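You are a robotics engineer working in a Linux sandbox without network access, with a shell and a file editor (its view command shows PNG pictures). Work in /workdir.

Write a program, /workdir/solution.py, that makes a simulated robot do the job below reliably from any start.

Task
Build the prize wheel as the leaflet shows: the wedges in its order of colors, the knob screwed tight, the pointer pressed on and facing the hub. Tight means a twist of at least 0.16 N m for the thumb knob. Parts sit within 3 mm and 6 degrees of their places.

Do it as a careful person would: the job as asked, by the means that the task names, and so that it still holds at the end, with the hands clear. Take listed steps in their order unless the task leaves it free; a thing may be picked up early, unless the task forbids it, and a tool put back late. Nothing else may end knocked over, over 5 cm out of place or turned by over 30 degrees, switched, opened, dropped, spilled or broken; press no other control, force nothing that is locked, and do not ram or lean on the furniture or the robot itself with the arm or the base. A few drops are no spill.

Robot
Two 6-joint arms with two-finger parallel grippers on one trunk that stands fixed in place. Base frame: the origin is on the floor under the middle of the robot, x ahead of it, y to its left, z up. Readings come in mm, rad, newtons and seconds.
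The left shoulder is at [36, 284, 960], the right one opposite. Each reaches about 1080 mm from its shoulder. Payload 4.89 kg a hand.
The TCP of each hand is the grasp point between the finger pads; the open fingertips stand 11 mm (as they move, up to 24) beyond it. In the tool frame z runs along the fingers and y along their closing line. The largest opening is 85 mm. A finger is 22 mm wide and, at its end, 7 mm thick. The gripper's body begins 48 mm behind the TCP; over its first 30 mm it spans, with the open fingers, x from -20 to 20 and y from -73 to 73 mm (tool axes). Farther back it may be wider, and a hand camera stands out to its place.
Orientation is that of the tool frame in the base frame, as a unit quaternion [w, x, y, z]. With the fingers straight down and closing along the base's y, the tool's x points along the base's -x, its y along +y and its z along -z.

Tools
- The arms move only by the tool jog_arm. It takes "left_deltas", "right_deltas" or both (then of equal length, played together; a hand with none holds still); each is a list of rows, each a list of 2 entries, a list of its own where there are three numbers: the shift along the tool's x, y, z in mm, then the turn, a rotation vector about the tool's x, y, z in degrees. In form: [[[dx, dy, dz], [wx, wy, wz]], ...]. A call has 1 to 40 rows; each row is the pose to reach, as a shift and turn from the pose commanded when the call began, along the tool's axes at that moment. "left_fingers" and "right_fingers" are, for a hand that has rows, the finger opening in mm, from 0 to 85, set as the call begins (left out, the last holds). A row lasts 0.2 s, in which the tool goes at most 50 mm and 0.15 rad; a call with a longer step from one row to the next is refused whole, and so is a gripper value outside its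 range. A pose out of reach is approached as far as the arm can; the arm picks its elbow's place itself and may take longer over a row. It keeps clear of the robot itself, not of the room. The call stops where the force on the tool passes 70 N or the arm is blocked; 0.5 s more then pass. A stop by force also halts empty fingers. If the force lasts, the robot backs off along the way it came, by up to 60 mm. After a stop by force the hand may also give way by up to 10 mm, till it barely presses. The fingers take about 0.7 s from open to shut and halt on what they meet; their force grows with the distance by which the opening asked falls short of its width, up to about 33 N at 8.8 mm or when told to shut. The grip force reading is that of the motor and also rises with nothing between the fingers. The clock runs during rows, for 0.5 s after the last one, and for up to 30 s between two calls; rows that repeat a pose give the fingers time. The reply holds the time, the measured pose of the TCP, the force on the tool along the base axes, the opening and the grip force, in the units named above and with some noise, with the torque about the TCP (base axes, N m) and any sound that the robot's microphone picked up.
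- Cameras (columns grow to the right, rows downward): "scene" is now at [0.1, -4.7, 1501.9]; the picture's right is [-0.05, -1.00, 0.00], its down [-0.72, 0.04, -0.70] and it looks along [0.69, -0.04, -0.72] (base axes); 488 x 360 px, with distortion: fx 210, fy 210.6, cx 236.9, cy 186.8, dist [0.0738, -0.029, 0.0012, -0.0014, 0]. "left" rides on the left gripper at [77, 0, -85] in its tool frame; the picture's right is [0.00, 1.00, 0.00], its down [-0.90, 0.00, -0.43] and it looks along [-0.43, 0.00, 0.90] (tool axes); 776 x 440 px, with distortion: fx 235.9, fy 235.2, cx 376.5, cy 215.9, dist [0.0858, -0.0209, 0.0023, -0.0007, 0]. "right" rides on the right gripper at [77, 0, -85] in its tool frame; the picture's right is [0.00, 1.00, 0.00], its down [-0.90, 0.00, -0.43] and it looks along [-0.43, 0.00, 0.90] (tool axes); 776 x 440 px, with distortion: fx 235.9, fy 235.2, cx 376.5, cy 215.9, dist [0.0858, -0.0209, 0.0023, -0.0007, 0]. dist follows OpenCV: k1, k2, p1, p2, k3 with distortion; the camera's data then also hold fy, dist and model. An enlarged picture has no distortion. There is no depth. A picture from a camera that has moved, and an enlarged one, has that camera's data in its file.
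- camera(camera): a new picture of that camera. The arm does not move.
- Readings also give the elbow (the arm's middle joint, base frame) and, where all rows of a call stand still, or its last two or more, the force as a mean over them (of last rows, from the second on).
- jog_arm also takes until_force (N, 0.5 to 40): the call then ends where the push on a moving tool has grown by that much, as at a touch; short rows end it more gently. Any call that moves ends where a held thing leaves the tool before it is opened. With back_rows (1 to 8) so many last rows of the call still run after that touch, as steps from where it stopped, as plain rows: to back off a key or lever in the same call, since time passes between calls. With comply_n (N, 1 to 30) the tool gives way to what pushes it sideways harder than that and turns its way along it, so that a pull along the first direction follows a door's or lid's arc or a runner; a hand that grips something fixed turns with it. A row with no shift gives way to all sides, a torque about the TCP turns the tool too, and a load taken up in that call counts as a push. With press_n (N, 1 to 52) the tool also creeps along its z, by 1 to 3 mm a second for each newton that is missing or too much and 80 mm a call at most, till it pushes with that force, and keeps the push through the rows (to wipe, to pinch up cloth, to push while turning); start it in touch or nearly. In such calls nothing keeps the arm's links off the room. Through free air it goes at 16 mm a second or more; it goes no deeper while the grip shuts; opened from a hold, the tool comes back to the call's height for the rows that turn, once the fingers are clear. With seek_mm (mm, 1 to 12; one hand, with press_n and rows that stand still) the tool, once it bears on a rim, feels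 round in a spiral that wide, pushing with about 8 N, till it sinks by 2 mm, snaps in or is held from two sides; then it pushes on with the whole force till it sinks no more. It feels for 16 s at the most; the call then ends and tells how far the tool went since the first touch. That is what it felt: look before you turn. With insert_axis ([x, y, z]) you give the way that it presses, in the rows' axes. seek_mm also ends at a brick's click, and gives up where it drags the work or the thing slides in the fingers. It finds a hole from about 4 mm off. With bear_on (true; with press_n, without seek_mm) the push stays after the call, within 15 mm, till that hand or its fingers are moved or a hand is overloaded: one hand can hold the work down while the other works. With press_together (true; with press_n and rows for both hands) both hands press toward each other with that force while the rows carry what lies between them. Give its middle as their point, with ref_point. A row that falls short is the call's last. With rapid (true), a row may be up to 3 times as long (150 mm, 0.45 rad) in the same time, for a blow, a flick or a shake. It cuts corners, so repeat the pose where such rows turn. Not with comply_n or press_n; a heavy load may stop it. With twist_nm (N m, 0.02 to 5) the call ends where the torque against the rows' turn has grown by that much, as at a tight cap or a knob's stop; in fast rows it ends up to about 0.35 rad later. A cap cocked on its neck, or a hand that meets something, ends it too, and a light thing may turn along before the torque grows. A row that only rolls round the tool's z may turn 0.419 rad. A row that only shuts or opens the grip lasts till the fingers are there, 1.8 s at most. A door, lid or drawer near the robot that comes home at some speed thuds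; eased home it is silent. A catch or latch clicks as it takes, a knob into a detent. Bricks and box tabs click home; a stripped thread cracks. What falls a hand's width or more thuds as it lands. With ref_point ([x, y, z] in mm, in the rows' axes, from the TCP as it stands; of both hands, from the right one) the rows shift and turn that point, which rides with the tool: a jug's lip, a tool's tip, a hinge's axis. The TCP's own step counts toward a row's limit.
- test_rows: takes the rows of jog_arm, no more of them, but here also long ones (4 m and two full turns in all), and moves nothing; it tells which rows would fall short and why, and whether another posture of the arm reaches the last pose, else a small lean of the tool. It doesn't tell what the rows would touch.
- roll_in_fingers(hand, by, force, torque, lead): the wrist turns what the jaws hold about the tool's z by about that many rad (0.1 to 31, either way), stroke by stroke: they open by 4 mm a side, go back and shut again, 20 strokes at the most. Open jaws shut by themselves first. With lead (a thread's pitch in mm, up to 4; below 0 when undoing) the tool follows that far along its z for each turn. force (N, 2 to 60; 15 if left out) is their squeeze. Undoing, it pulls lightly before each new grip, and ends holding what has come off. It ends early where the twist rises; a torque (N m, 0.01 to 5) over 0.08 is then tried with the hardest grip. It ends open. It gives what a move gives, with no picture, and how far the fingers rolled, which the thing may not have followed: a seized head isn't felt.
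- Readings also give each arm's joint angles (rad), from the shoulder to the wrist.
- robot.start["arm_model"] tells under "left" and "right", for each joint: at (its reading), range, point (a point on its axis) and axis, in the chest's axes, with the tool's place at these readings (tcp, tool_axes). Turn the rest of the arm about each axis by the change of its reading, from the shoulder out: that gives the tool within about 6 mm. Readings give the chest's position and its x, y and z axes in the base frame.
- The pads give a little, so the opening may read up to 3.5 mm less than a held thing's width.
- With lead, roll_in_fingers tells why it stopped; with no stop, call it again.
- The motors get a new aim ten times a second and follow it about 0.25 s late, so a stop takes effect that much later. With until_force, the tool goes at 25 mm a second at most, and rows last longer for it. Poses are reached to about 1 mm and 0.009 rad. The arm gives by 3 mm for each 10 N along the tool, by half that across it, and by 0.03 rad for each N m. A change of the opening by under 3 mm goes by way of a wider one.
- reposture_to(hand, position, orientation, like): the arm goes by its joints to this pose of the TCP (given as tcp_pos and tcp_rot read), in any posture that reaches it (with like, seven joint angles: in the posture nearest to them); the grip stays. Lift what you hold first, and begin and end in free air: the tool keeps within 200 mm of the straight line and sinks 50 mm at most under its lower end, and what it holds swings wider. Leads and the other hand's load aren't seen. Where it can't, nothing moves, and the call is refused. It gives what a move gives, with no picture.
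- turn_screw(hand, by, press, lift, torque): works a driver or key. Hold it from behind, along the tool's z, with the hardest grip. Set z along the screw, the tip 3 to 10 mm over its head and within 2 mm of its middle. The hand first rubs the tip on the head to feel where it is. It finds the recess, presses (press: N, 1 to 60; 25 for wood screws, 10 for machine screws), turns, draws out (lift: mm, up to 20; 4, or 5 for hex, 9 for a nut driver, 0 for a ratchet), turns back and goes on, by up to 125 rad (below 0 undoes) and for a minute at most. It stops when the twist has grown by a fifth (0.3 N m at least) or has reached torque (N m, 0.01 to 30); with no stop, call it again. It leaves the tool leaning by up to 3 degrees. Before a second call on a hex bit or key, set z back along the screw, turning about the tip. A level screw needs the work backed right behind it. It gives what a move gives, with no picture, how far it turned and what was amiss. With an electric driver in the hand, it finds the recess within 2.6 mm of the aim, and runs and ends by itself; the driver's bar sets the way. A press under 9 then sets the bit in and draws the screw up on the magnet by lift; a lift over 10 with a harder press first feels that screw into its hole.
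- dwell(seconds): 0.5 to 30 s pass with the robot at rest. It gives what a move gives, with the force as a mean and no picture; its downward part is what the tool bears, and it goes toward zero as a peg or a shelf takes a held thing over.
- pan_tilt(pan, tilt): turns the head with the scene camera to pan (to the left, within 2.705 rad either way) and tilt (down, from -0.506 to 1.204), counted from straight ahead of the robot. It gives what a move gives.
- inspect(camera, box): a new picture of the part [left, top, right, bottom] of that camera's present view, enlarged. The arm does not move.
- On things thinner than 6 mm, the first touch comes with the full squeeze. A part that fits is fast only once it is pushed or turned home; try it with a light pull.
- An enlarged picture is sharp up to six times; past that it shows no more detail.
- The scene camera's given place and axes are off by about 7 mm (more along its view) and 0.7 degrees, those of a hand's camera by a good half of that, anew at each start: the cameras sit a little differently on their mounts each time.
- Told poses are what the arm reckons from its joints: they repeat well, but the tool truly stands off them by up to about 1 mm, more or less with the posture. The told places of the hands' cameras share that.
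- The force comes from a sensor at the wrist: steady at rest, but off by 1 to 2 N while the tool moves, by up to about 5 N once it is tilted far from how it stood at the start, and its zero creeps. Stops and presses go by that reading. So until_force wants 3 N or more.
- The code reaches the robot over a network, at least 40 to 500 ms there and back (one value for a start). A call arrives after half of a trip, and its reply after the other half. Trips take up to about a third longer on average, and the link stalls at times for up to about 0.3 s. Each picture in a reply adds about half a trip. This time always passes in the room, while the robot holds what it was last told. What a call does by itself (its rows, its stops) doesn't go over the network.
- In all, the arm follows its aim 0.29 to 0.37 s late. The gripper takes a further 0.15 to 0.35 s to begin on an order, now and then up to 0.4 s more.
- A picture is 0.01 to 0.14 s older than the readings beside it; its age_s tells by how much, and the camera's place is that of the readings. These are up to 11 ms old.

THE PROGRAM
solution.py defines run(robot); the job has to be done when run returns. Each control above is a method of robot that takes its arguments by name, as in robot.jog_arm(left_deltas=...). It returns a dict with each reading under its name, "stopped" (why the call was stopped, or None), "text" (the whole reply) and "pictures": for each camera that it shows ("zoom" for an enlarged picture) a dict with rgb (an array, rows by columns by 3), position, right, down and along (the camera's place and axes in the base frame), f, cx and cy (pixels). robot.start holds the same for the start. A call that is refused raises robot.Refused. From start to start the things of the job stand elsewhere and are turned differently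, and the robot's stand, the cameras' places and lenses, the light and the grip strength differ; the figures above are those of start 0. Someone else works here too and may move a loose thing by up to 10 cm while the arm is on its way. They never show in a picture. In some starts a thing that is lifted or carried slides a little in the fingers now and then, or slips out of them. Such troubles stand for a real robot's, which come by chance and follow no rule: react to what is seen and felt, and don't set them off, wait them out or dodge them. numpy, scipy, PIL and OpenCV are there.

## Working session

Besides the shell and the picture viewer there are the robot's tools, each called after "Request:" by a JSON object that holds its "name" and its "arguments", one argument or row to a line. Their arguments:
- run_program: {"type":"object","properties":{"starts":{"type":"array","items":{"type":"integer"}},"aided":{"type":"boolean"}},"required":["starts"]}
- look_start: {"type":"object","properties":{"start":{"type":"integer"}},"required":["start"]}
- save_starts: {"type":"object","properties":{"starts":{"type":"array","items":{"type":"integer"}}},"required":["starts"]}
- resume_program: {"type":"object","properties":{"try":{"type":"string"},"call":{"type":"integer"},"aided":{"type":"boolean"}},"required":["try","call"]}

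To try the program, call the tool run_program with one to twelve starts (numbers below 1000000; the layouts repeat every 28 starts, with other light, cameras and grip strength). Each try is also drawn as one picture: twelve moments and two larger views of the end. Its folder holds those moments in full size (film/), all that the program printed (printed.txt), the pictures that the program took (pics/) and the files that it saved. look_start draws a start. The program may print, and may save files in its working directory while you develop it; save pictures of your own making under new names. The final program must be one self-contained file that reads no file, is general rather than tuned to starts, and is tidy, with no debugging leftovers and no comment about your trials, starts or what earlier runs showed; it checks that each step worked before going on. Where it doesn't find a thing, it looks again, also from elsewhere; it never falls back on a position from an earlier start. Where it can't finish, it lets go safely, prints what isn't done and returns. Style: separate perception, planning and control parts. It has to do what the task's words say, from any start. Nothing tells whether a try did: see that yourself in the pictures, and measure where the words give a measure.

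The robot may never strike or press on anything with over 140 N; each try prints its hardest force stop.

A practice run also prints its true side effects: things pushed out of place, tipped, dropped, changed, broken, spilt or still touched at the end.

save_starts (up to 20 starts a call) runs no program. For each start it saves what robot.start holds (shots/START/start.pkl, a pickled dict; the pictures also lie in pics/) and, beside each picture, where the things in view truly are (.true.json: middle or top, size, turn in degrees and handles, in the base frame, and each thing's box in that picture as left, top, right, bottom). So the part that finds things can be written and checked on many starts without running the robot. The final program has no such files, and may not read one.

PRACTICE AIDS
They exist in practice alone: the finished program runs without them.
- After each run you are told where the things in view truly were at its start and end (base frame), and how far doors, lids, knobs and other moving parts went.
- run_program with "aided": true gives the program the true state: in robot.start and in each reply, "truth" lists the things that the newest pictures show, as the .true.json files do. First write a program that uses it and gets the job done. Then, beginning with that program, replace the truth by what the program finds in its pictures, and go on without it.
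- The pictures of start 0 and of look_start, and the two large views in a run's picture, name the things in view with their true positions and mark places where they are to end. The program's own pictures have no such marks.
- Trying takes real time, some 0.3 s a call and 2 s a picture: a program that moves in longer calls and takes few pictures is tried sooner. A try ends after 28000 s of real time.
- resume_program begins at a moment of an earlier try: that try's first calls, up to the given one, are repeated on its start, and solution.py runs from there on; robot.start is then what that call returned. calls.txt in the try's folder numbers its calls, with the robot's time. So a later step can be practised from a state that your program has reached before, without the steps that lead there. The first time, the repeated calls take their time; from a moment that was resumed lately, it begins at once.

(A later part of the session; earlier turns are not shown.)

View /workdir/runs/037_start5616/film.png

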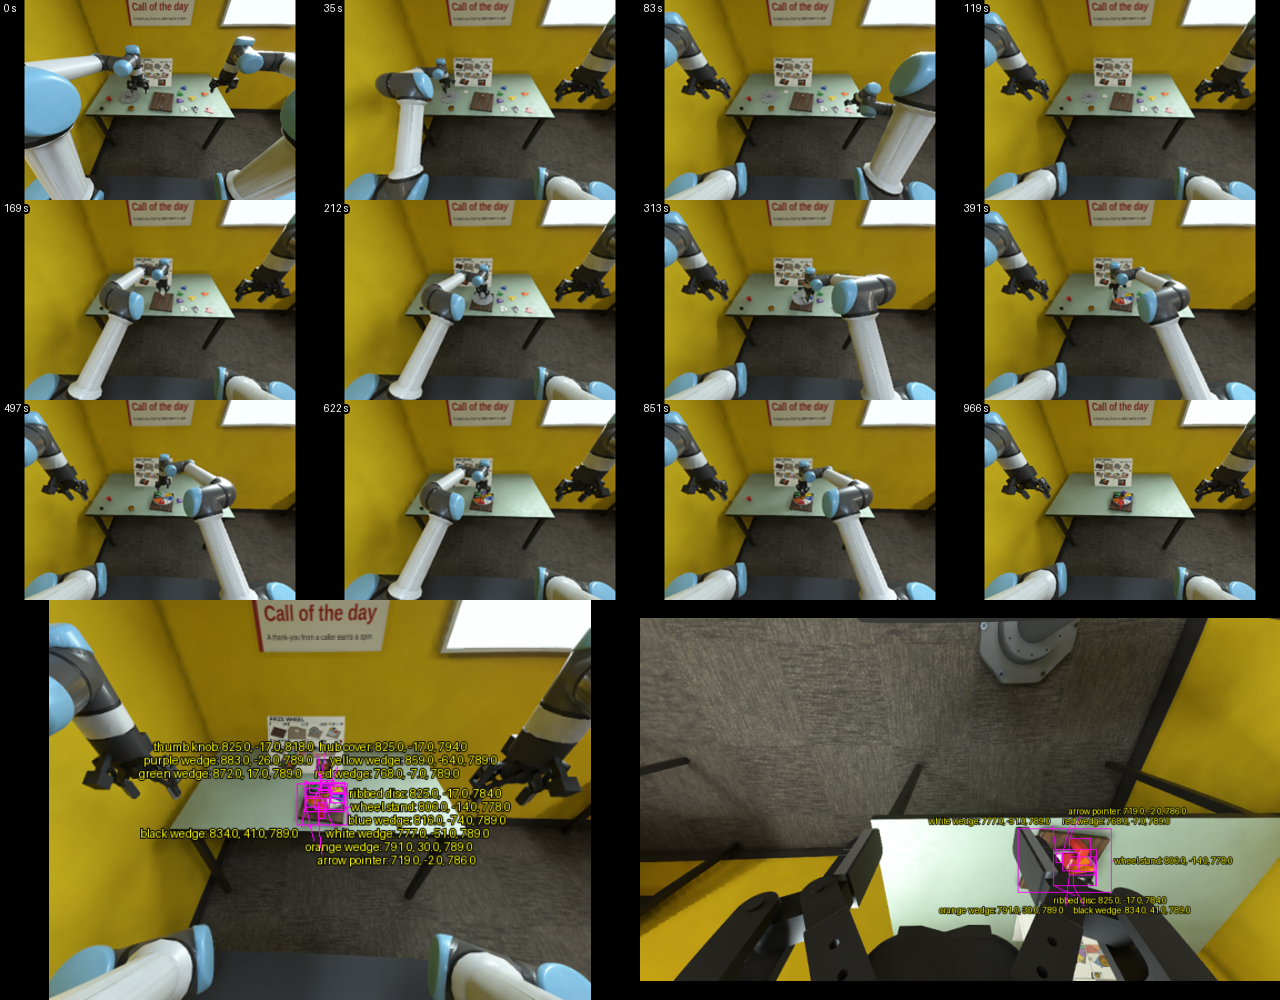

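Request:
{"name": "run_program", "arguments": {
  "starts": [5622,5623,5624,5625,5626,5627,5628,5629,5630,5632,5633,5649]
}}

```text
start 5622: the program ran to its end; ended at 701 s after 378 calls; force stops 0; side effects: none; picture: runs/038_start5622/film.png
truly, at the start (base frame, mm): wheel stand middle [850.0, 166.0, 778.0], turned -91.0 degrees; glide collar middle [658.0, 42.0, 745.0], turned 77.0 degrees; ribbed disc middle [877.0, 420.0, 754.0], turned -83.0 degrees; red wedge middle [637.0, -118.0, 753.0], turned 7.0 degrees; white wedge middle [756.0, -81.0, 753.0], turned -13.0 degrees; blue wedge middle [788.0, -224.0, 753.0], turned -124.0 degrees; yellow wedge middle [654.0, -276.0, 753.0], turned 31.0 degrees; purple wedge middle [901.0, -158.0, 753.0], turned 159.0 degrees; green wedge middle [916.0, -271.0, 753.0], turned 57.0 degrees; black wedge middle [886.0, -48.0, 753.0], turned -153.0 degrees; orange wedge middle [811.0, -388.0, 753.0], turned -143.0 degrees; hub cover middle [638.0, 192.0, 749.0], turned 40.0 degrees; thumb knob middle [622.0, 526.0, 753.0], turned 89.0 degrees; arrow pointer middle [656.0, 342.0, 766.0], turned -147.0 degrees
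truly, at the end (base frame, mm): wheel stand middle [850.0, 166.0, 778.0], turned -91.0 degrees; glide collar middle [850.0, 187.0, 765.0], turned 104.0 degrees; ribbed disc middle [850.0, 187.0, 784.0], turned -93.0 degrees; red wedge middle [847.0, 128.0, 789.0], turned -93.0 degrees; white wedge middle [889.0, 143.0, 789.0], turned -48.0 degrees; blue wedge middle [908.0, 184.0, 789.0], turned -3.0 degrees; yellow wedge middle [894.0, 226.0, 789.0], turned 42.0 degrees; purple wedge middle [853.0, 245.0, 789.0], turned 87.0 degrees; green wedge middle [812.0, 229.0, 789.0], turned 132.0 degrees; black wedge middle [791.0, 189.0, 789.0], turned 177.0 degrees; orange wedge middle [807.0, 147.0, 789.0], turned -137.0 degrees; hub cover middle [851.0, 186.0, 794.0], turned 44.0 degrees; thumb knob middle [850.0, 186.0, 818.0], turned 44.0 degrees; arrow pointer middle [849.0, 79.0, 786.0], turned -91.0 degrees
Leaflet, clockwise: yellow wedge, blue wedge, white wedge, red wedge, orange wedge, black wedge, green wedge, purple wedge
Fitted: collar
Fitted: disc
Fitted: yellow wedge
Fitted: blue wedge
Fitted: white wedge
Fitted: red wedge
Fitted: orange wedge
Fitted: black wedge
Fitted: green wedge
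Fitted: purple wedge
Fitted: hub cover
The knob took a twist of 0.45 N m
Fitted: knob
Fitted: pointer
The prize wheel is complete.

start 5623: the program ran to its end; ended at 734 s after 408 calls; force stops 0; side effects: none; picture: runs/038_start5623/film.png
truly, at the start (base frame, mm): wheel stand middle [846.0, 125.0, 778.0], turned -96.0 degrees; glide collar middle [732.0, 344.0, 745.0], turned -95.0 degrees; ribbed disc middle [929.0, 454.0, 754.0], turned -158.0 degrees; red wedge middle [943.0, -337.0, 753.0], turned 179.0 degrees; white wedge middle [696.0, -70.0, 753.0], turned -177.0 degrees; blue wedge middle [932.0, -207.0, 753.0], turned 35.0 degrees; yellow wedge middle [707.0, -295.0, 753.0], turned 148.0 degrees; purple wedge middle [855.0, -97.0, 753.0], turned 11.0 degrees; green wedge middle [991.0, -85.0, 753.0], turned -47.0 degrees; black wedge middle [806.0, -389.0, 753.0], turned 90.0 degrees; orange wedge middle [815.0, -209.0, 753.0], turned 166.0 degrees; hub cover middle [738.0, 511.0, 749.0], turned -106.0 degrees; thumb knob middle [714.0, 620.0, 753.0], turned -81.0 degrees; arrow pointer middle [846.0, 636.0, 766.0], turned -155.0 degrees
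truly, at the end (base frame, mm): wheel stand middle [846.0, 125.0, 778.0], turned -96.0 degrees; glide collar middle [848.0, 145.0, 765.0], turned -110.0 degrees; ribbed disc middle [847.0, 145.0, 784.0], turned 175.0 degrees; red wedge middle [842.0, 88.0, 789.0], turned -95.0 degrees; white wedge middle [885.0, 101.0, 789.0], turned -50.0 degrees; blue wedge middle [905.0, 140.0, 789.0], turned -5.0 degrees; yellow wedge middle [893.0, 183.0, 789.0], turned 40.0 degrees; purple wedge middle [852.0, 203.0, 789.0], turned 85.0 degrees; green wedge middle [809.0, 190.0, 789.0], turned 130.0 degrees; black wedge middle [789.0, 150.0, 789.0], turned 175.0 degrees; orange wedge middle [802.0, 107.0, 789.0], turned -140.0 degrees; hub cover middle [847.0, 145.0, 794.0], turned -137.0 degrees; thumb knob middle [848.0, 145.0, 818.0], turned -141.0 degrees; arrow pointer middle [837.0, 39.0, 786.0], turned -95.0 degrees
Leaflet, clockwise: yellow wedge, blue wedge, white wedge, red wedge, orange wedge, black wedge, green wedge, purple wedge
Fitted: collar
Fitted: disc
Fitted: yellow wedge
Fitted: blue wedge
Fitted: white wedge
Fitted: red wedge
Fitted: orange wedge
Fitted: black wedge
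Fitted: green wedge
Fitted: purple wedge
Fitted: hub cover
The knob took a twist of 0.59 N m
Fitted: knob
Fitted: pointer
The prize wheel is complete.

start 5624: the program ran to its end; ended at 871 s after 435 calls; force stops 0; side effects: none; picture: runs/038_start5624/film.png
truly, at the start (base frame, mm): wheel stand middle [844.0, 126.0, 778.0], turned -93.0 degrees; glide collar middle [690.0, 303.0, 745.0], turned 89.0 degrees; ribbed disc middle [917.0, 415.0, 754.0], turned 72.0 degrees; red wedge middle [873.0, -201.0, 753.0], turned -144.0 degrees; white wedge middle [722.0, -82.0, 753.0], turned -102.0 degrees; blue wedge middle [1002.0, -227.0, 753.0], turned -113.0 degrees; yellow wedge middle [729.0, -331.0, 753.0], turned -119.0 degrees; purple wedge middle [873.0, -95.0, 753.0], turned -1.0 degrees; green wedge middle [992.0, -92.0, 753.0], turned -77.0 degrees; black wedge middle [708.0, -229.0, 753.0], turned -4.0 degrees; orange wedge middle [838.0, -376.0, 753.0], turned -80.0 degrees; hub cover middle [725.0, 408.0, 749.0], turned -52.0 degrees; thumb knob middle [692.0, 185.0, 753.0], turned 40.0 degrees; arrow pointer middle [753.0, 537.0, 766.0], turned 80.0 degrees
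truly, at the end (base frame, mm): wheel stand middle [842.0, 126.0, 778.0], turned -93.0 degrees; glide collar middle [843.0, 146.0, 765.0], turned 78.0 degrees; ribbed disc middle [844.0, 146.0, 784.0], turned 42.0 degrees; red wedge middle [840.0, 88.0, 789.0], turned -94.0 degrees; white wedge middle [882.0, 103.0, 789.0], turned -48.0 degrees; blue wedge middle [901.0, 143.0, 789.0], turned -3.0 degrees; yellow wedge middle [888.0, 185.0, 789.0], turned 41.0 degrees; purple wedge middle [847.0, 205.0, 789.0], turned 87.0 degrees; green wedge middle [805.0, 190.0, 789.0], turned 132.0 degrees; black wedge middle [786.0, 150.0, 789.0], turned 177.0 degrees; orange wedge middle [801.0, 108.0, 789.0], turned -138.0 degrees; hub cover middle [843.0, 146.0, 794.0], turned -71.0 degrees; thumb knob middle [843.0, 146.0, 818.0], turned 41.0 degrees; arrow pointer middle [837.0, 39.0, 786.0], turned -94.0 degrees
Leaflet, clockwise: yellow wedge, blue wedge, white wedge, red wedge, orange wedge, black wedge, green wedge, purple wedge
Fitted: collar
Fitted: disc
Fitted: yellow wedge
Fitted: blue wedge
Fitted: white wedge
Fitted: red wedge
Fitted: orange wedge
Fitted: black wedge
Trouble with the green wedge: the green wedge is not where it was
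Fitted: green wedge
Fitted: purple wedge
Fitted: hub cover
The knob took a twist of 0.38 N m
Fitted: knob
Fitted: pointer
The prize wheel is complete.

start 5625: the program ran to its end; ended at 824 s after 392 calls; force stops 0; side effects: none; picture: runs/038_start5625/film.png
truly, at the start (base frame, mm): wheel stand middle [834.0, -23.0, 778.0], turned -7.0 degrees; glide collar middle [640.0, 113.0, 745.0], turned -96.0 degrees; ribbed disc middle [906.0, 354.0, 754.0], turned -150.0 degrees; red wedge middle [771.0, -212.0, 753.0], turned -108.0 degrees; white wedge middle [672.0, -195.0, 753.0], turned 180.0 degrees; blue wedge middle [909.0, -274.0, 753.0], turned -38.0 degrees; yellow wedge middle [651.0, -510.0, 753.0], turned 106.0 degrees; purple wedge middle [966.0, -395.0, 753.0], turned 47.0 degrees; green wedge middle [630.0, 0.0, 753.0], turned -53.0 degrees; black wedge middle [664.0, -302.0, 753.0], turned 7.0 degrees; orange wedge middle [764.0, -414.0, 753.0], turned 105.0 degrees; hub cover middle [635.0, 320.0, 749.0], turned 92.0 degrees; thumb knob middle [698.0, 189.0, 753.0], turned 117.0 degrees; arrow pointer middle [678.0, 464.0, 766.0], turned 34.0 degrees
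truly, at the end (base frame, mm): wheel stand middle [834.0, -23.0, 778.0], turned -7.0 degrees; glide collar middle [814.0, -20.0, 765.0], turned -96.0 degrees; ribbed disc middle [815.0, -20.0, 784.0], turned 177.0 degrees; red wedge middle [873.0, -24.0, 789.0], turned -3.0 degrees; white wedge middle [858.0, 19.0, 789.0], turned 42.0 degrees; blue wedge middle [817.0, 38.0, 789.0], turned 87.0 degrees; yellow wedge middle [775.0, 23.0, 789.0], turned 132.0 degrees; purple wedge middle [757.0, -18.0, 789.0], turned 177.0 degrees; green wedge middle [772.0, -60.0, 789.0], turned -137.0 degrees; black wedge middle [813.0, -79.0, 789.0], turned -93.0 degrees; orange wedge middle [855.0, -63.0, 789.0], turned -48.0 degrees; hub cover middle [815.0, -20.0, 794.0], turned 62.0 degrees; thumb knob middle [815.0, -20.0, 818.0], turned 83.0 degrees; arrow pointer middle [921.0, -34.0, 786.0], turned -5.0 degrees
Leaflet, clockwise: yellow wedge, blue wedge, white wedge, red wedge, orange wedge, black wedge, green wedge, purple wedge
Fitted: collar
Fitted: disc
Fitted: yellow wedge
Fitted: blue wedge
Fitted: white wedge
Fitted: red wedge
Fitted: orange wedge
Fitted: black wedge
Fitted: green wedge
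Fitted: purple wedge
Fitted: hub cover
The knob took a twist of 0.39 N m
Fitted: knob
Fitted: pointer
The prize wheel is complete.

start 5626: the program ran to its end; ended at 707 s after 394 calls; force stops 0; side effects: none; picture: runs/038_start5626/film.png
truly, at the start (base frame, mm): wheel stand middle [839.0, 1.0, 778.0], turned -101.0 degrees; glide collar middle [767.0, 232.0, 745.0], turned 81.0 degrees; ribbed disc middle [938.0, 276.0, 754.0], turned -81.0 degrees; red wedge middle [1073.0, -262.0, 753.0], turned -101.0 degrees; white wedge middle [737.0, -255.0, 753.0], turned -78.0 degrees; blue wedge middle [962.0, -414.0, 753.0], turned 56.0 degrees; yellow wedge middle [849.0, -484.0, 753.0], turned -92.0 degrees; purple wedge middle [863.0, -200.0, 753.0], turned 2.0 degrees; green wedge middle [1044.0, -160.0, 753.0], turned -168.0 degrees; black wedge middle [803.0, -368.0, 753.0], turned 114.0 degrees; orange wedge middle [968.0, -266.0, 753.0], turned -13.0 degrees; hub cover middle [918.0, 499.0, 749.0], turned 94.0 degrees; thumb knob middle [705.0, 208.0, 753.0], turned 177.0 degrees; arrow pointer middle [753.0, 442.0, 766.0], turned 24.0 degrees
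truly, at the end (base frame, mm): wheel stand middle [839.0, 2.0, 778.0], turned -101.0 degrees; glide collar middle [843.0, 21.0, 765.0], turned 78.0 degrees; ribbed disc middle [842.0, 21.0, 784.0], turned -101.0 degrees; red wedge middle [831.0, -37.0, 789.0], turned -101.0 degrees; white wedge middle [875.0, -28.0, 789.0], turned -56.0 degrees; blue wedge middle [899.0, 10.0, 789.0], turned -11.0 degrees; yellow wedge middle [891.0, 54.0, 789.0], turned 34.0 degrees; purple wedge middle [853.0, 79.0, 789.0], turned 79.0 degrees; green wedge middle [810.0, 69.0, 789.0], turned 124.0 degrees; black wedge middle [785.0, 32.0, 789.0], turned 169.0 degrees; orange wedge middle [793.0, -11.0, 789.0], turned -146.0 degrees; hub cover middle [842.0, 21.0, 794.0], turned 53.0 degrees; thumb knob middle [842.0, 21.0, 818.0], turned 169.0 degrees; arrow pointer middle [823.0, -84.0, 786.0], turned -100.0 degrees
Leaflet, clockwise: yellow wedge, blue wedge, white wedge, red wedge, orange wedge, black wedge, green wedge, purple wedge
Fitted: collar
Fitted: disc
Fitted: yellow wedge
Fitted: blue wedge
Fitted: white wedge
Trouble with the red wedge: the fingers don't hold it
Fitted: red wedge
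Fitted: orange wedge
Fitted: black wedge
Fitted: green wedge
Fitted: purple wedge
Fitted: hub cover
The knob took a twist of 0.52 N m
Fitted: knob
Fitted: pointer
The prize wheel is complete.

start 5627: the program ran to its end; ended at 996 s after 455 calls; force stops 0; side effects: none; picture: runs/038_start5627/film.png
truly, at the start (base frame, mm): wheel stand middle [865.0, 72.0, 778.0], turned -7.0 degrees; glide collar middle [748.0, 564.0, 745.0], turned -155.0 degrees; ribbed disc middle [981.0, 445.0, 754.0], turned 171.0 degrees; red wedge middle [883.0, -241.0, 753.0], turned 17.0 degrees; white wedge middle [768.0, -136.0, 753.0], turned 143.0 degrees; blue wedge middle [1078.0, -315.0, 753.0], turned 75.0 degrees; yellow wedge middle [799.0, -357.0, 753.0], turned -82.0 degrees; purple wedge middle [874.0, -123.0, 753.0], turned 2.0 degrees; green wedge middle [1020.0, -191.0, 753.0], turned -98.0 degrees; black wedge middle [749.0, -249.0, 753.0], turned -11.0 degrees; orange wedge middle [919.0, -413.0, 753.0], turned 6.0 degrees; hub cover middle [756.0, 334.0, 749.0], turned 4.0 degrees; thumb knob middle [794.0, 441.0, 753.0], turned 32.0 degrees; arrow pointer middle [948.0, 276.0, 766.0], turned -160.0 degrees
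truly, at the end (base frame, mm): wheel stand middle [865.0, 72.0, 778.0], turned -7.0 degrees; glide collar middle [845.0, 75.0, 765.0], turned -179.0 degrees; ribbed disc middle [845.0, 75.0, 784.0], turned 171.0 degrees; red wedge middle [902.0, 66.0, 789.0], turned -9.0 degrees; white wedge middle [892.0, 110.0, 789.0], turned 36.0 degrees; blue wedge middle [854.0, 132.0, 789.0], turned 81.0 degrees; yellow wedge middle [811.0, 121.0, 789.0], turned 126.0 degrees; purple wedge middle [788.0, 84.0, 789.0], turned 171.0 degrees; green wedge middle [799.0, 41.0, 789.0], turned -144.0 degrees; black wedge middle [836.0, 18.0, 789.0], turned -99.0 degrees; orange wedge middle [879.0, 28.0, 789.0], turned -54.0 degrees; hub cover middle [845.0, 75.0, 794.0], turned 30.0 degrees; thumb knob middle [845.0, 75.0, 818.0], turned -7.0 degrees; arrow pointer middle [951.0, 61.0, 786.0], turned -8.0 degrees
Leaflet, clockwise: yellow wedge, blue wedge, white wedge, red wedge, orange wedge, black wedge, green wedge, purple wedge
Fitted: collar
Fitted: disc
Fitted: yellow wedge
Fitted: blue wedge
Trouble with the white wedge: the fingers don't hold it
Fitted: white wedge
Fitted: red wedge
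Fitted: orange wedge
Trouble with the black wedge: the black wedge is not where it was
Fitted: black wedge
Fitted: green wedge
Fitted: purple wedge
Trouble with the hub cover: the fingers don't hold it
Fitted: hub cover
The knob took a twist of 0.42 N m
Fitted: knob
Fitted: pointer
The prize wheel is complete.

start 5628: the program ran to its end; ended at 773 s after 421 calls; force stops 0; side effects: none; picture: runs/038_start5628/film.png
truly, at the start (base frame, mm): wheel stand middle [756.0, -58.0, 778.0], turned -87.0 degrees; glide collar middle [572.0, -61.0, 745.0], turned 168.0 degrees; ribbed disc middle [779.0, 229.0, 754.0], turned -91.0 degrees; red wedge middle [733.0, -395.0, 753.0], turned 3.0 degrees; white wedge middle [583.0, -232.0, 753.0], turned -179.0 degrees; blue wedge middle [854.0, -386.0, 753.0], turned 100.0 degrees; yellow wedge middle [612.0, -478.0, 753.0], turned 8.0 degrees; purple wedge middle [722.0, -260.0, 753.0], turned 19.0 degrees; green wedge middle [844.0, -263.0, 753.0], turned 153.0 degrees; black wedge middle [630.0, -386.0, 753.0], turned 1.0 degrees; orange wedge middle [840.0, -559.0, 753.0], turned 52.0 degrees; hub cover middle [711.0, 428.0, 749.0], turned 4.0 degrees; thumb knob middle [644.0, 448.0, 753.0], turned -105.0 degrees; arrow pointer middle [583.0, 182.0, 766.0], turned 7.0 degrees
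truly, at the end (base frame, mm): wheel stand middle [755.0, -57.0, 778.0], turned -87.0 degrees; glide collar middle [754.0, -37.0, 765.0], turned 169.0 degrees; ribbed disc middle [754.0, -37.0, 784.0], turned -136.0 degrees; red wedge middle [752.0, -96.0, 789.0], turned -92.0 degrees; white wedge middle [794.0, -79.0, 789.0], turned -46.0 degrees; blue wedge middle [812.0, -39.0, 789.0], turned -1.0 degrees; yellow wedge middle [796.0, 3.0, 789.0], turned 44.0 degrees; purple wedge middle [755.0, 21.0, 789.0], turned 89.0 degrees; green wedge middle [714.0, 5.0, 789.0], turned 134.0 degrees; black wedge middle [696.0, -36.0, 789.0], turned 179.0 degrees; orange wedge middle [712.0, -77.0, 789.0], turned -137.0 degrees; hub cover middle [754.0, -37.0, 794.0], turned -41.0 degrees; thumb knob middle [754.0, -37.0, 818.0], turned -132.0 degrees; arrow pointer middle [760.0, -144.0, 786.0], turned -87.0 degrees
Trouble with the kit: the left camera's views disagree
Leaflet, clockwise: yellow wedge, blue wedge, white wedge, red wedge, orange wedge, black wedge, green wedge, purple wedge
Fitted: collar
Fitted: disc
Fitted: yellow wedge
Fitted: blue wedge
Fitted: white wedge
Trouble with the red wedge: the red wedge is not where it was
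Fitted: red wedge
Fitted: orange wedge
Fitted: black wedge
Fitted: green wedge
Fitted: purple wedge
Fitted: hub cover
The knob took a twist of 0.79 N m
Fitted: knob
Fitted: pointer
The prize wheel is complete.

start 5629: the program ran to its end; ended at 823 s after 427 calls; force stops 0; side effects: none; picture: runs/038_start5629/film.png
truly, at the start (base frame, mm): wheel stand middle [745.0, 44.0, 778.0], turned -90.0 degrees; glide collar middle [583.0, 224.0, 745.0], turned -92.0 degrees; ribbed disc middle [809.0, 363.0, 754.0], turned 106.0 degrees; red wedge middle [836.0, -426.0, 753.0], turned 55.0 degrees; white wedge middle [553.0, -38.0, 753.0], turned 51.0 degrees; blue wedge middle [584.0, -436.0, 753.0], turned 93.0 degrees; yellow wedge middle [622.0, -286.0, 753.0], turned -171.0 degrees; purple wedge middle [960.0, -140.0, 753.0], turned 9.0 degrees; green wedge middle [918.0, -251.0, 753.0], turned 25.0 degrees; black wedge middle [784.0, -238.0, 753.0], turned 53.0 degrees; orange wedge middle [658.0, -183.0, 753.0], turned -167.0 degrees; hub cover middle [606.0, 439.0, 749.0], turned 47.0 degrees; thumb knob middle [624.0, 520.0, 753.0], turned 155.0 degrees; arrow pointer middle [641.0, 322.0, 766.0], turned 126.0 degrees
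truly, at the end (base frame, mm): wheel stand middle [746.0, 44.0, 778.0], turned -90.0 degrees; glide collar middle [745.0, 64.0, 765.0], turned -99.0 degrees; ribbed disc middle [745.0, 64.0, 784.0], turned 91.0 degrees; red wedge middle [746.0, 6.0, 789.0], turned -89.0 degrees; white wedge middle [788.0, 24.0, 789.0], turned -44.0 degrees; blue wedge middle [804.0, 65.0, 789.0], turned 0.0 degrees; yellow wedge middle [787.0, 106.0, 789.0], turned 46.0 degrees; purple wedge middle [745.0, 123.0, 789.0], turned 91.0 degrees; green wedge middle [704.0, 105.0, 789.0], turned 136.0 degrees; black wedge middle [688.0, 64.0, 789.0], turned -179.0 degrees; orange wedge middle [705.0, 23.0, 789.0], turned -134.0 degrees; hub cover middle [746.0, 65.0, 794.0], turned 8.0 degrees; thumb knob middle [746.0, 64.0, 818.0], turned 89.0 degrees; arrow pointer middle [745.0, -43.0, 786.0], turned -90.0 degrees
Trouble with the kit: the white wedge is not where it was
Leaflet, clockwise: yellow wedge, blue wedge, white wedge, red wedge, orange wedge, black wedge, green wedge, purple wedge
Fitted: collar
Fitted: disc
Fitted: yellow wedge
Fitted: blue wedge
Fitted: white wedge
Fitted: red wedge
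Fitted: orange wedge
Fitted: black wedge
Fitted: green wedge
Fitted: purple wedge
Fitted: hub cover
The knob took a twist of 0.52 N m
Fitted: knob
Trouble with the pointer: it doesn't sit right
Fitted: pointer
The prize wheel is complete.

start 5630: the program ran to its end; ended at 719 s after 394 calls; force stops 0; side effects: none; picture: runs/038_start5630/film.png
truly, at the start (base frame, mm): wheel stand middle [785.0, -79.0, 778.0], turned -5.0 degrees; glide collar middle [703.0, 293.0, 745.0], turned -137.0 degrees; ribbed disc middle [893.0, 219.0, 754.0], turned -71.0 degrees; red wedge middle [673.0, -387.0, 753.0], turned 52.0 degrees; white wedge middle [826.0, -292.0, 753.0], turned -149.0 degrees; blue wedge middle [1059.0, -397.0, 753.0], turned -150.0 degrees; yellow wedge middle [941.0, -305.0, 753.0], turned 97.0 degrees; purple wedge middle [987.0, -169.0, 753.0], turned -103.0 degrees; green wedge middle [1041.0, -519.0, 753.0], turned -107.0 degrees; black wedge middle [899.0, -426.0, 753.0], turned 2.0 degrees; orange wedge middle [745.0, -619.0, 753.0], turned 102.0 degrees; hub cover middle [696.0, 124.0, 749.0], turned 56.0 degrees; thumb knob middle [813.0, 385.0, 753.0], turned -57.0 degrees; arrow pointer middle [718.0, 405.0, 766.0], turned 90.0 degrees
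truly, at the end (base frame, mm): wheel stand middle [784.0, -79.0, 778.0], turned -5.0 degrees; glide collar middle [765.0, -77.0, 765.0], turned -164.0 degrees; ribbed disc middle [765.0, -78.0, 784.0], turned -99.0 degrees; red wedge middle [823.0, -88.0, 789.0], turned -10.0 degrees; white wedge middle [813.0, -44.0, 789.0], turned 36.0 degrees; blue wedge middle [774.0, -20.0, 789.0], turned 81.0 degrees; yellow wedge middle [731.0, -31.0, 789.0], turned 126.0 degrees; purple wedge middle [708.0, -68.0, 789.0], turned 171.0 degrees; green wedge middle [717.0, -112.0, 789.0], turned -144.0 degrees; black wedge middle [756.0, -135.0, 789.0], turned -99.0 degrees; orange wedge middle [798.0, -126.0, 789.0], turned -54.0 degrees; hub cover middle [765.0, -78.0, 794.0], turned 41.0 degrees; thumb knob middle [764.0, -77.0, 818.0], turned -95.0 degrees; arrow pointer middle [871.0, -87.0, 786.0], turned -4.0 degrees
Leaflet, clockwise: yellow wedge, blue wedge, white wedge, red wedge, orange wedge, black wedge, green wedge, purple wedge
Fitted: collar
Fitted: disc
Fitted: yellow wedge
Fitted: blue wedge
Fitted: white wedge
Fitted: red wedge
Fitted: orange wedge
Fitted: black wedge
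Fitted: green wedge
Fitted: purple wedge
Fitted: hub cover
The knob took a twist of 0.39 N m
Fitted: knob
Fitted: pointer
The prize wheel is complete.

start 5632: the program ran to its end; ended at 883 s after 429 calls; force stops 0; side effects: none; picture: runs/038_start5632/film.png
truly, at the start (base frame, mm): wheel stand middle [797.0, 14.0, 778.0], turned -91.0 degrees; glide collar middle [630.0, 48.0, 745.0], turned 5.0 degrees; ribbed disc middle [895.0, 308.0, 754.0], turned 104.0 degrees; red wedge middle [784.0, -292.0, 753.0], turned 0.0 degrees; white wedge middle [669.0, -194.0, 753.0], turned 160.0 degrees; blue wedge middle [882.0, -292.0, 753.0], turned -86.0 degrees; yellow wedge middle [731.0, -425.0, 753.0], turned -111.0 degrees; purple wedge middle [770.0, -172.0, 753.0], turned -2.0 degrees; green wedge middle [915.0, -173.0, 753.0], turned 81.0 degrees; black wedge middle [676.0, -321.0, 753.0], turned -5.0 degrees; orange wedge middle [907.0, -401.0, 753.0], turned 83.0 degrees; hub cover middle [690.0, 309.0, 749.0], turned 93.0 degrees; thumb knob middle [676.0, 397.0, 753.0], turned -11.0 degrees; arrow pointer middle [730.0, 527.0, 766.0], turned -155.0 degrees
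truly, at the end (base frame, mm): wheel stand middle [798.0, 15.0, 778.0], turned -91.0 degrees; glide collar middle [798.0, 34.0, 765.0], turned 4.0 degrees; ribbed disc middle [798.0, 34.0, 784.0], turned 85.0 degrees; red wedge middle [793.0, -24.0, 789.0], turned -95.0 degrees; white wedge middle [835.0, -11.0, 789.0], turned -50.0 degrees; blue wedge middle [857.0, 29.0, 789.0], turned -5.0 degrees; yellow wedge middle [843.0, 72.0, 789.0], turned 40.0 degrees; purple wedge middle [803.0, 93.0, 789.0], turned 85.0 degrees; green wedge middle [761.0, 79.0, 789.0], turned 130.0 degrees; black wedge middle [740.0, 40.0, 789.0], turned 175.0 degrees; orange wedge middle [754.0, -2.0, 789.0], turned -140.0 degrees; hub cover middle [798.0, 34.0, 794.0], turned 70.0 degrees; thumb knob middle [798.0, 35.0, 818.0], turned -46.0 degrees; arrow pointer middle [796.0, -72.0, 786.0], turned -91.0 degrees
Leaflet, clockwise: yellow wedge, blue wedge, white wedge, red wedge, orange wedge, black wedge, green wedge, purple wedge
Fitted: collar
Fitted: disc
Fitted: yellow wedge
Fitted: blue wedge
Fitted: white wedge
Fitted: red wedge
Fitted: orange wedge
Fitted: black wedge
Fitted: green wedge
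Fitted: purple wedge
Fitted: hub cover
The knob took a twist of 0.02 N m
The knob took a twist of 0.40 N m
Fitted: knob
Fitted: pointer
The prize wheel is complete.

start 5633: the program ran to its end; ended at 653 s after 387 calls; force stops 0; side effects: none; picture: runs/038_start5633/film.png
truly, at the start (base frame, mm): wheel stand middle [793.0, -12.0, 778.0], turned 2.0 degrees; glide collar middle [600.0, -90.0, 745.0], turned -9.0 degrees; ribbed disc middle [814.0, 283.0, 754.0], turned 7.0 degrees; red wedge middle [731.0, -341.0, 753.0], turned 3.0 degrees; white wedge middle [602.0, -198.0, 753.0], turned 113.0 degrees; blue wedge middle [983.0, -345.0, 753.0], turned 125.0 degrees; yellow wedge middle [609.0, -521.0, 753.0], turned 18.0 degrees; purple wedge middle [757.0, -175.0, 753.0], turned 0.0 degrees; green wedge middle [895.0, -185.0, 753.0], turned 99.0 degrees; black wedge middle [616.0, -346.0, 753.0], turned -35.0 degrees; orange wedge middle [851.0, -349.0, 753.0], turned 7.0 degrees; hub cover middle [631.0, 208.0, 749.0], turned 8.0 degrees; thumb knob middle [573.0, 57.0, 753.0], turned -26.0 degrees; arrow pointer middle [645.0, 416.0, 766.0], turned -103.0 degrees
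truly, at the end (base frame, mm): wheel stand middle [793.0, -12.0, 778.0], turned 2.0 degrees; glide collar middle [773.0, -12.0, 765.0], turned -17.0 degrees; ribbed disc middle [773.0, -13.0, 784.0], turned -1.0 degrees; red wedge middle [832.0, -14.0, 789.0], turned 0.0 degrees; white wedge middle [815.0, 27.0, 789.0], turned 44.0 degrees; blue wedge middle [773.0, 46.0, 789.0], turned 89.0 degrees; yellow wedge middle [732.0, 29.0, 789.0], turned 134.0 degrees; purple wedge middle [715.0, -12.0, 789.0], turned 179.0 degrees; green wedge middle [731.0, -54.0, 789.0], turned -136.0 degrees; black wedge middle [772.0, -72.0, 789.0], turned -91.0 degrees; orange wedge middle [814.0, -55.0, 789.0], turned -46.0 degrees; hub cover middle [773.0, -13.0, 794.0], turned -13.0 degrees; thumb knob middle [773.0, -13.0, 818.0], turned -44.0 degrees; arrow pointer middle [880.0, -9.0, 786.0], turned 1.0 degrees
Leaflet, clockwise: yellow wedge, blue wedge, white wedge, red wedge, orange wedge, black wedge, green wedge, purple wedge
Fitted: collar
Fitted: disc
Fitted: yellow wedge
Fitted: blue wedge
Fitted: white wedge
Fitted: red wedge
Fitted: orange wedge
Fitted: black wedge
Fitted: green wedge
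Fitted: purple wedge
Fitted: hub cover
The knob took a twist of 0.39 N m
Fitted: knob
Fitted: pointer
The prize wheel is complete.

start 5649: the program ran to its end; ended at 762 s after 386 calls; force stops 0; side effects: none; picture: runs/038_start5649/film.png
truly, at the start (base frame, mm): wheel stand middle [805.0, -33.0, 778.0], turned -88.0 degrees; glide collar middle [627.0, 229.0, 745.0], turned 117.0 degrees; ribbed disc middle [781.0, 228.0, 754.0], turned -178.0 degrees; red wedge middle [781.0, -387.0, 753.0], turned 7.0 degrees; white wedge middle [717.0, -568.0, 753.0], turned 99.0 degrees; blue wedge middle [964.0, -334.0, 753.0], turned 37.0 degrees; yellow wedge middle [680.0, -454.0, 753.0], turned -172.0 degrees; purple wedge middle [773.0, -274.0, 753.0], turned -67.0 degrees; green wedge middle [955.0, -217.0, 753.0], turned 177.0 degrees; black wedge middle [640.0, -229.0, 753.0], turned -45.0 degrees; orange wedge middle [894.0, -461.0, 753.0], turned 34.0 degrees; hub cover middle [632.0, 446.0, 749.0], turned 114.0 degrees; thumb knob middle [635.0, 319.0, 753.0], turned 173.0 degrees; arrow pointer middle [811.0, 453.0, 766.0], turned -153.0 degrees
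truly, at the end (base frame, mm): wheel stand middle [803.0, -34.0, 778.0], turned -88.0 degrees; glide collar middle [803.0, -14.0, 765.0], turned 91.0 degrees; ribbed disc middle [803.0, -14.0, 784.0], turned -179.0 degrees; red wedge middle [804.0, -72.0, 789.0], turned -89.0 degrees; white wedge middle [845.0, -54.0, 789.0], turned -44.0 degrees; blue wedge middle [861.0, -13.0, 789.0], turned 1.0 degrees; yellow wedge middle [843.0, 29.0, 789.0], turned 46.0 degrees; purple wedge middle [802.0, 45.0, 789.0], turned 91.0 degrees; green wedge middle [761.0, 26.0, 789.0], turned 136.0 degrees; black wedge middle [745.0, -15.0, 789.0], turned -179.0 degrees; orange wedge middle [762.0, -55.0, 789.0], turned -134.0 degrees; hub cover middle [803.0, -14.0, 794.0], turned 62.0 degrees; thumb knob middle [802.0, -14.0, 818.0], turned 136.0 degrees; arrow pointer middle [806.0, -121.0, 786.0], turned -88.0 degrees
Leaflet, clockwise: yellow wedge, blue wedge, white wedge, red wedge, orange wedge, black wedge, green wedge, purple wedge
Fitted: collar
Fitted: disc
Fitted: yellow wedge
Fitted: blue wedge
Fitted: white wedge
Fitted: red wedge
Fitted: orange wedge
Fitted: black wedge
Fitted: green wedge
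Fitted: purple wedge
Fitted: hub cover
The knob took a twist of 0.56 N m
Fitted: knob
Fitted: pointer
The prize wheel is complete.
```

```bash
cd /workdir; cmp solution.py runs/038_start5649/solution.py && cmp solution.py runs/037_start5609/solution.py && echo same; grep -nE "open\(|imwrite|imread|pickle|truth|TODO|debug|sleep|start [0-9]|trial" solution.py; sed -n 1,30p solution.py; cat runs/03[78]_*/printed.txt | grep -v "^Fitted\|^Leaflet\|took a twist" | sort | uniq -c; for f in runs/03[78]_*/printed.txt; do grep "took a twist" $f | tail -1; done | sort | sed -n '1p;$p'; grep -l "don't hold" runs/03[78]_*/printed.txt | wc -l
```

```text
same
"""Builds the prize wheel as its leaflet shows.

Perception fits models of the kit's edges to enlarged pictures. Planning picks an arm, a grasp
and a clear route for each part. Control lines the part up by eye, seats it by feel and checks
the result; after any trouble it finds the part again and repeats the step.
"""

import contextlib
import copy
import functools
import itertools
from dataclasses import dataclass, field, replace

import cv2
import numpy as np
from numpy.lib.stride_tricks import sliding_window_view
from numpy.linalg import inv, norm
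from scipy.optimize import least_squares, linear_sum_assignment
from scipy.spatial import KDTree
from scipy.spatial.transform import Rotation

# ======================================================================
# Geometry. Poses are 4 x 4 matrices; lengths are in mm, angles in degrees.
# ======================================================================

UP = np.array([0.0, 0.0, 1.0])


def pose(position=(0, 0, 0), rotation=np.eye(3)):
    matrix = np.eye(4)
      1 The pointer is not fast yet
     24 The prize wheel is complete.
      1 Trouble with the black wedge: the black wedge is not where it was
      2 Trouble with the collar: the collar is not where it was
      1 Trouble with the green wedge: it doesn't sit right
      1 Trouble with the green wedge: the green wedge is not where it was
      3 Trouble with the hub cover: the fingers don't hold it
      1 Trouble with the kit: the left camera's views disagree
      1 Trouble with the kit: the white wedge is not where it was
      1 Trouble with the pointer: it doesn't sit right
      1 Trouble with the purple wedge: it doesn't sit right
      2 Trouble with the purple wedge: the fingers don't hold it
      2 Trouble with the red wedge: the fingers don't hold it
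      1 Trouble with the red wedge: the red wedge is not where it was
      1 Trouble with the white wedge: the fingers don't hold it
      1 Trouble with the yellow wedge: the yellow wedge is not where it was
The knob took a twist of 0.38 N m
The knob took a twist of 0.80 N m
6
```

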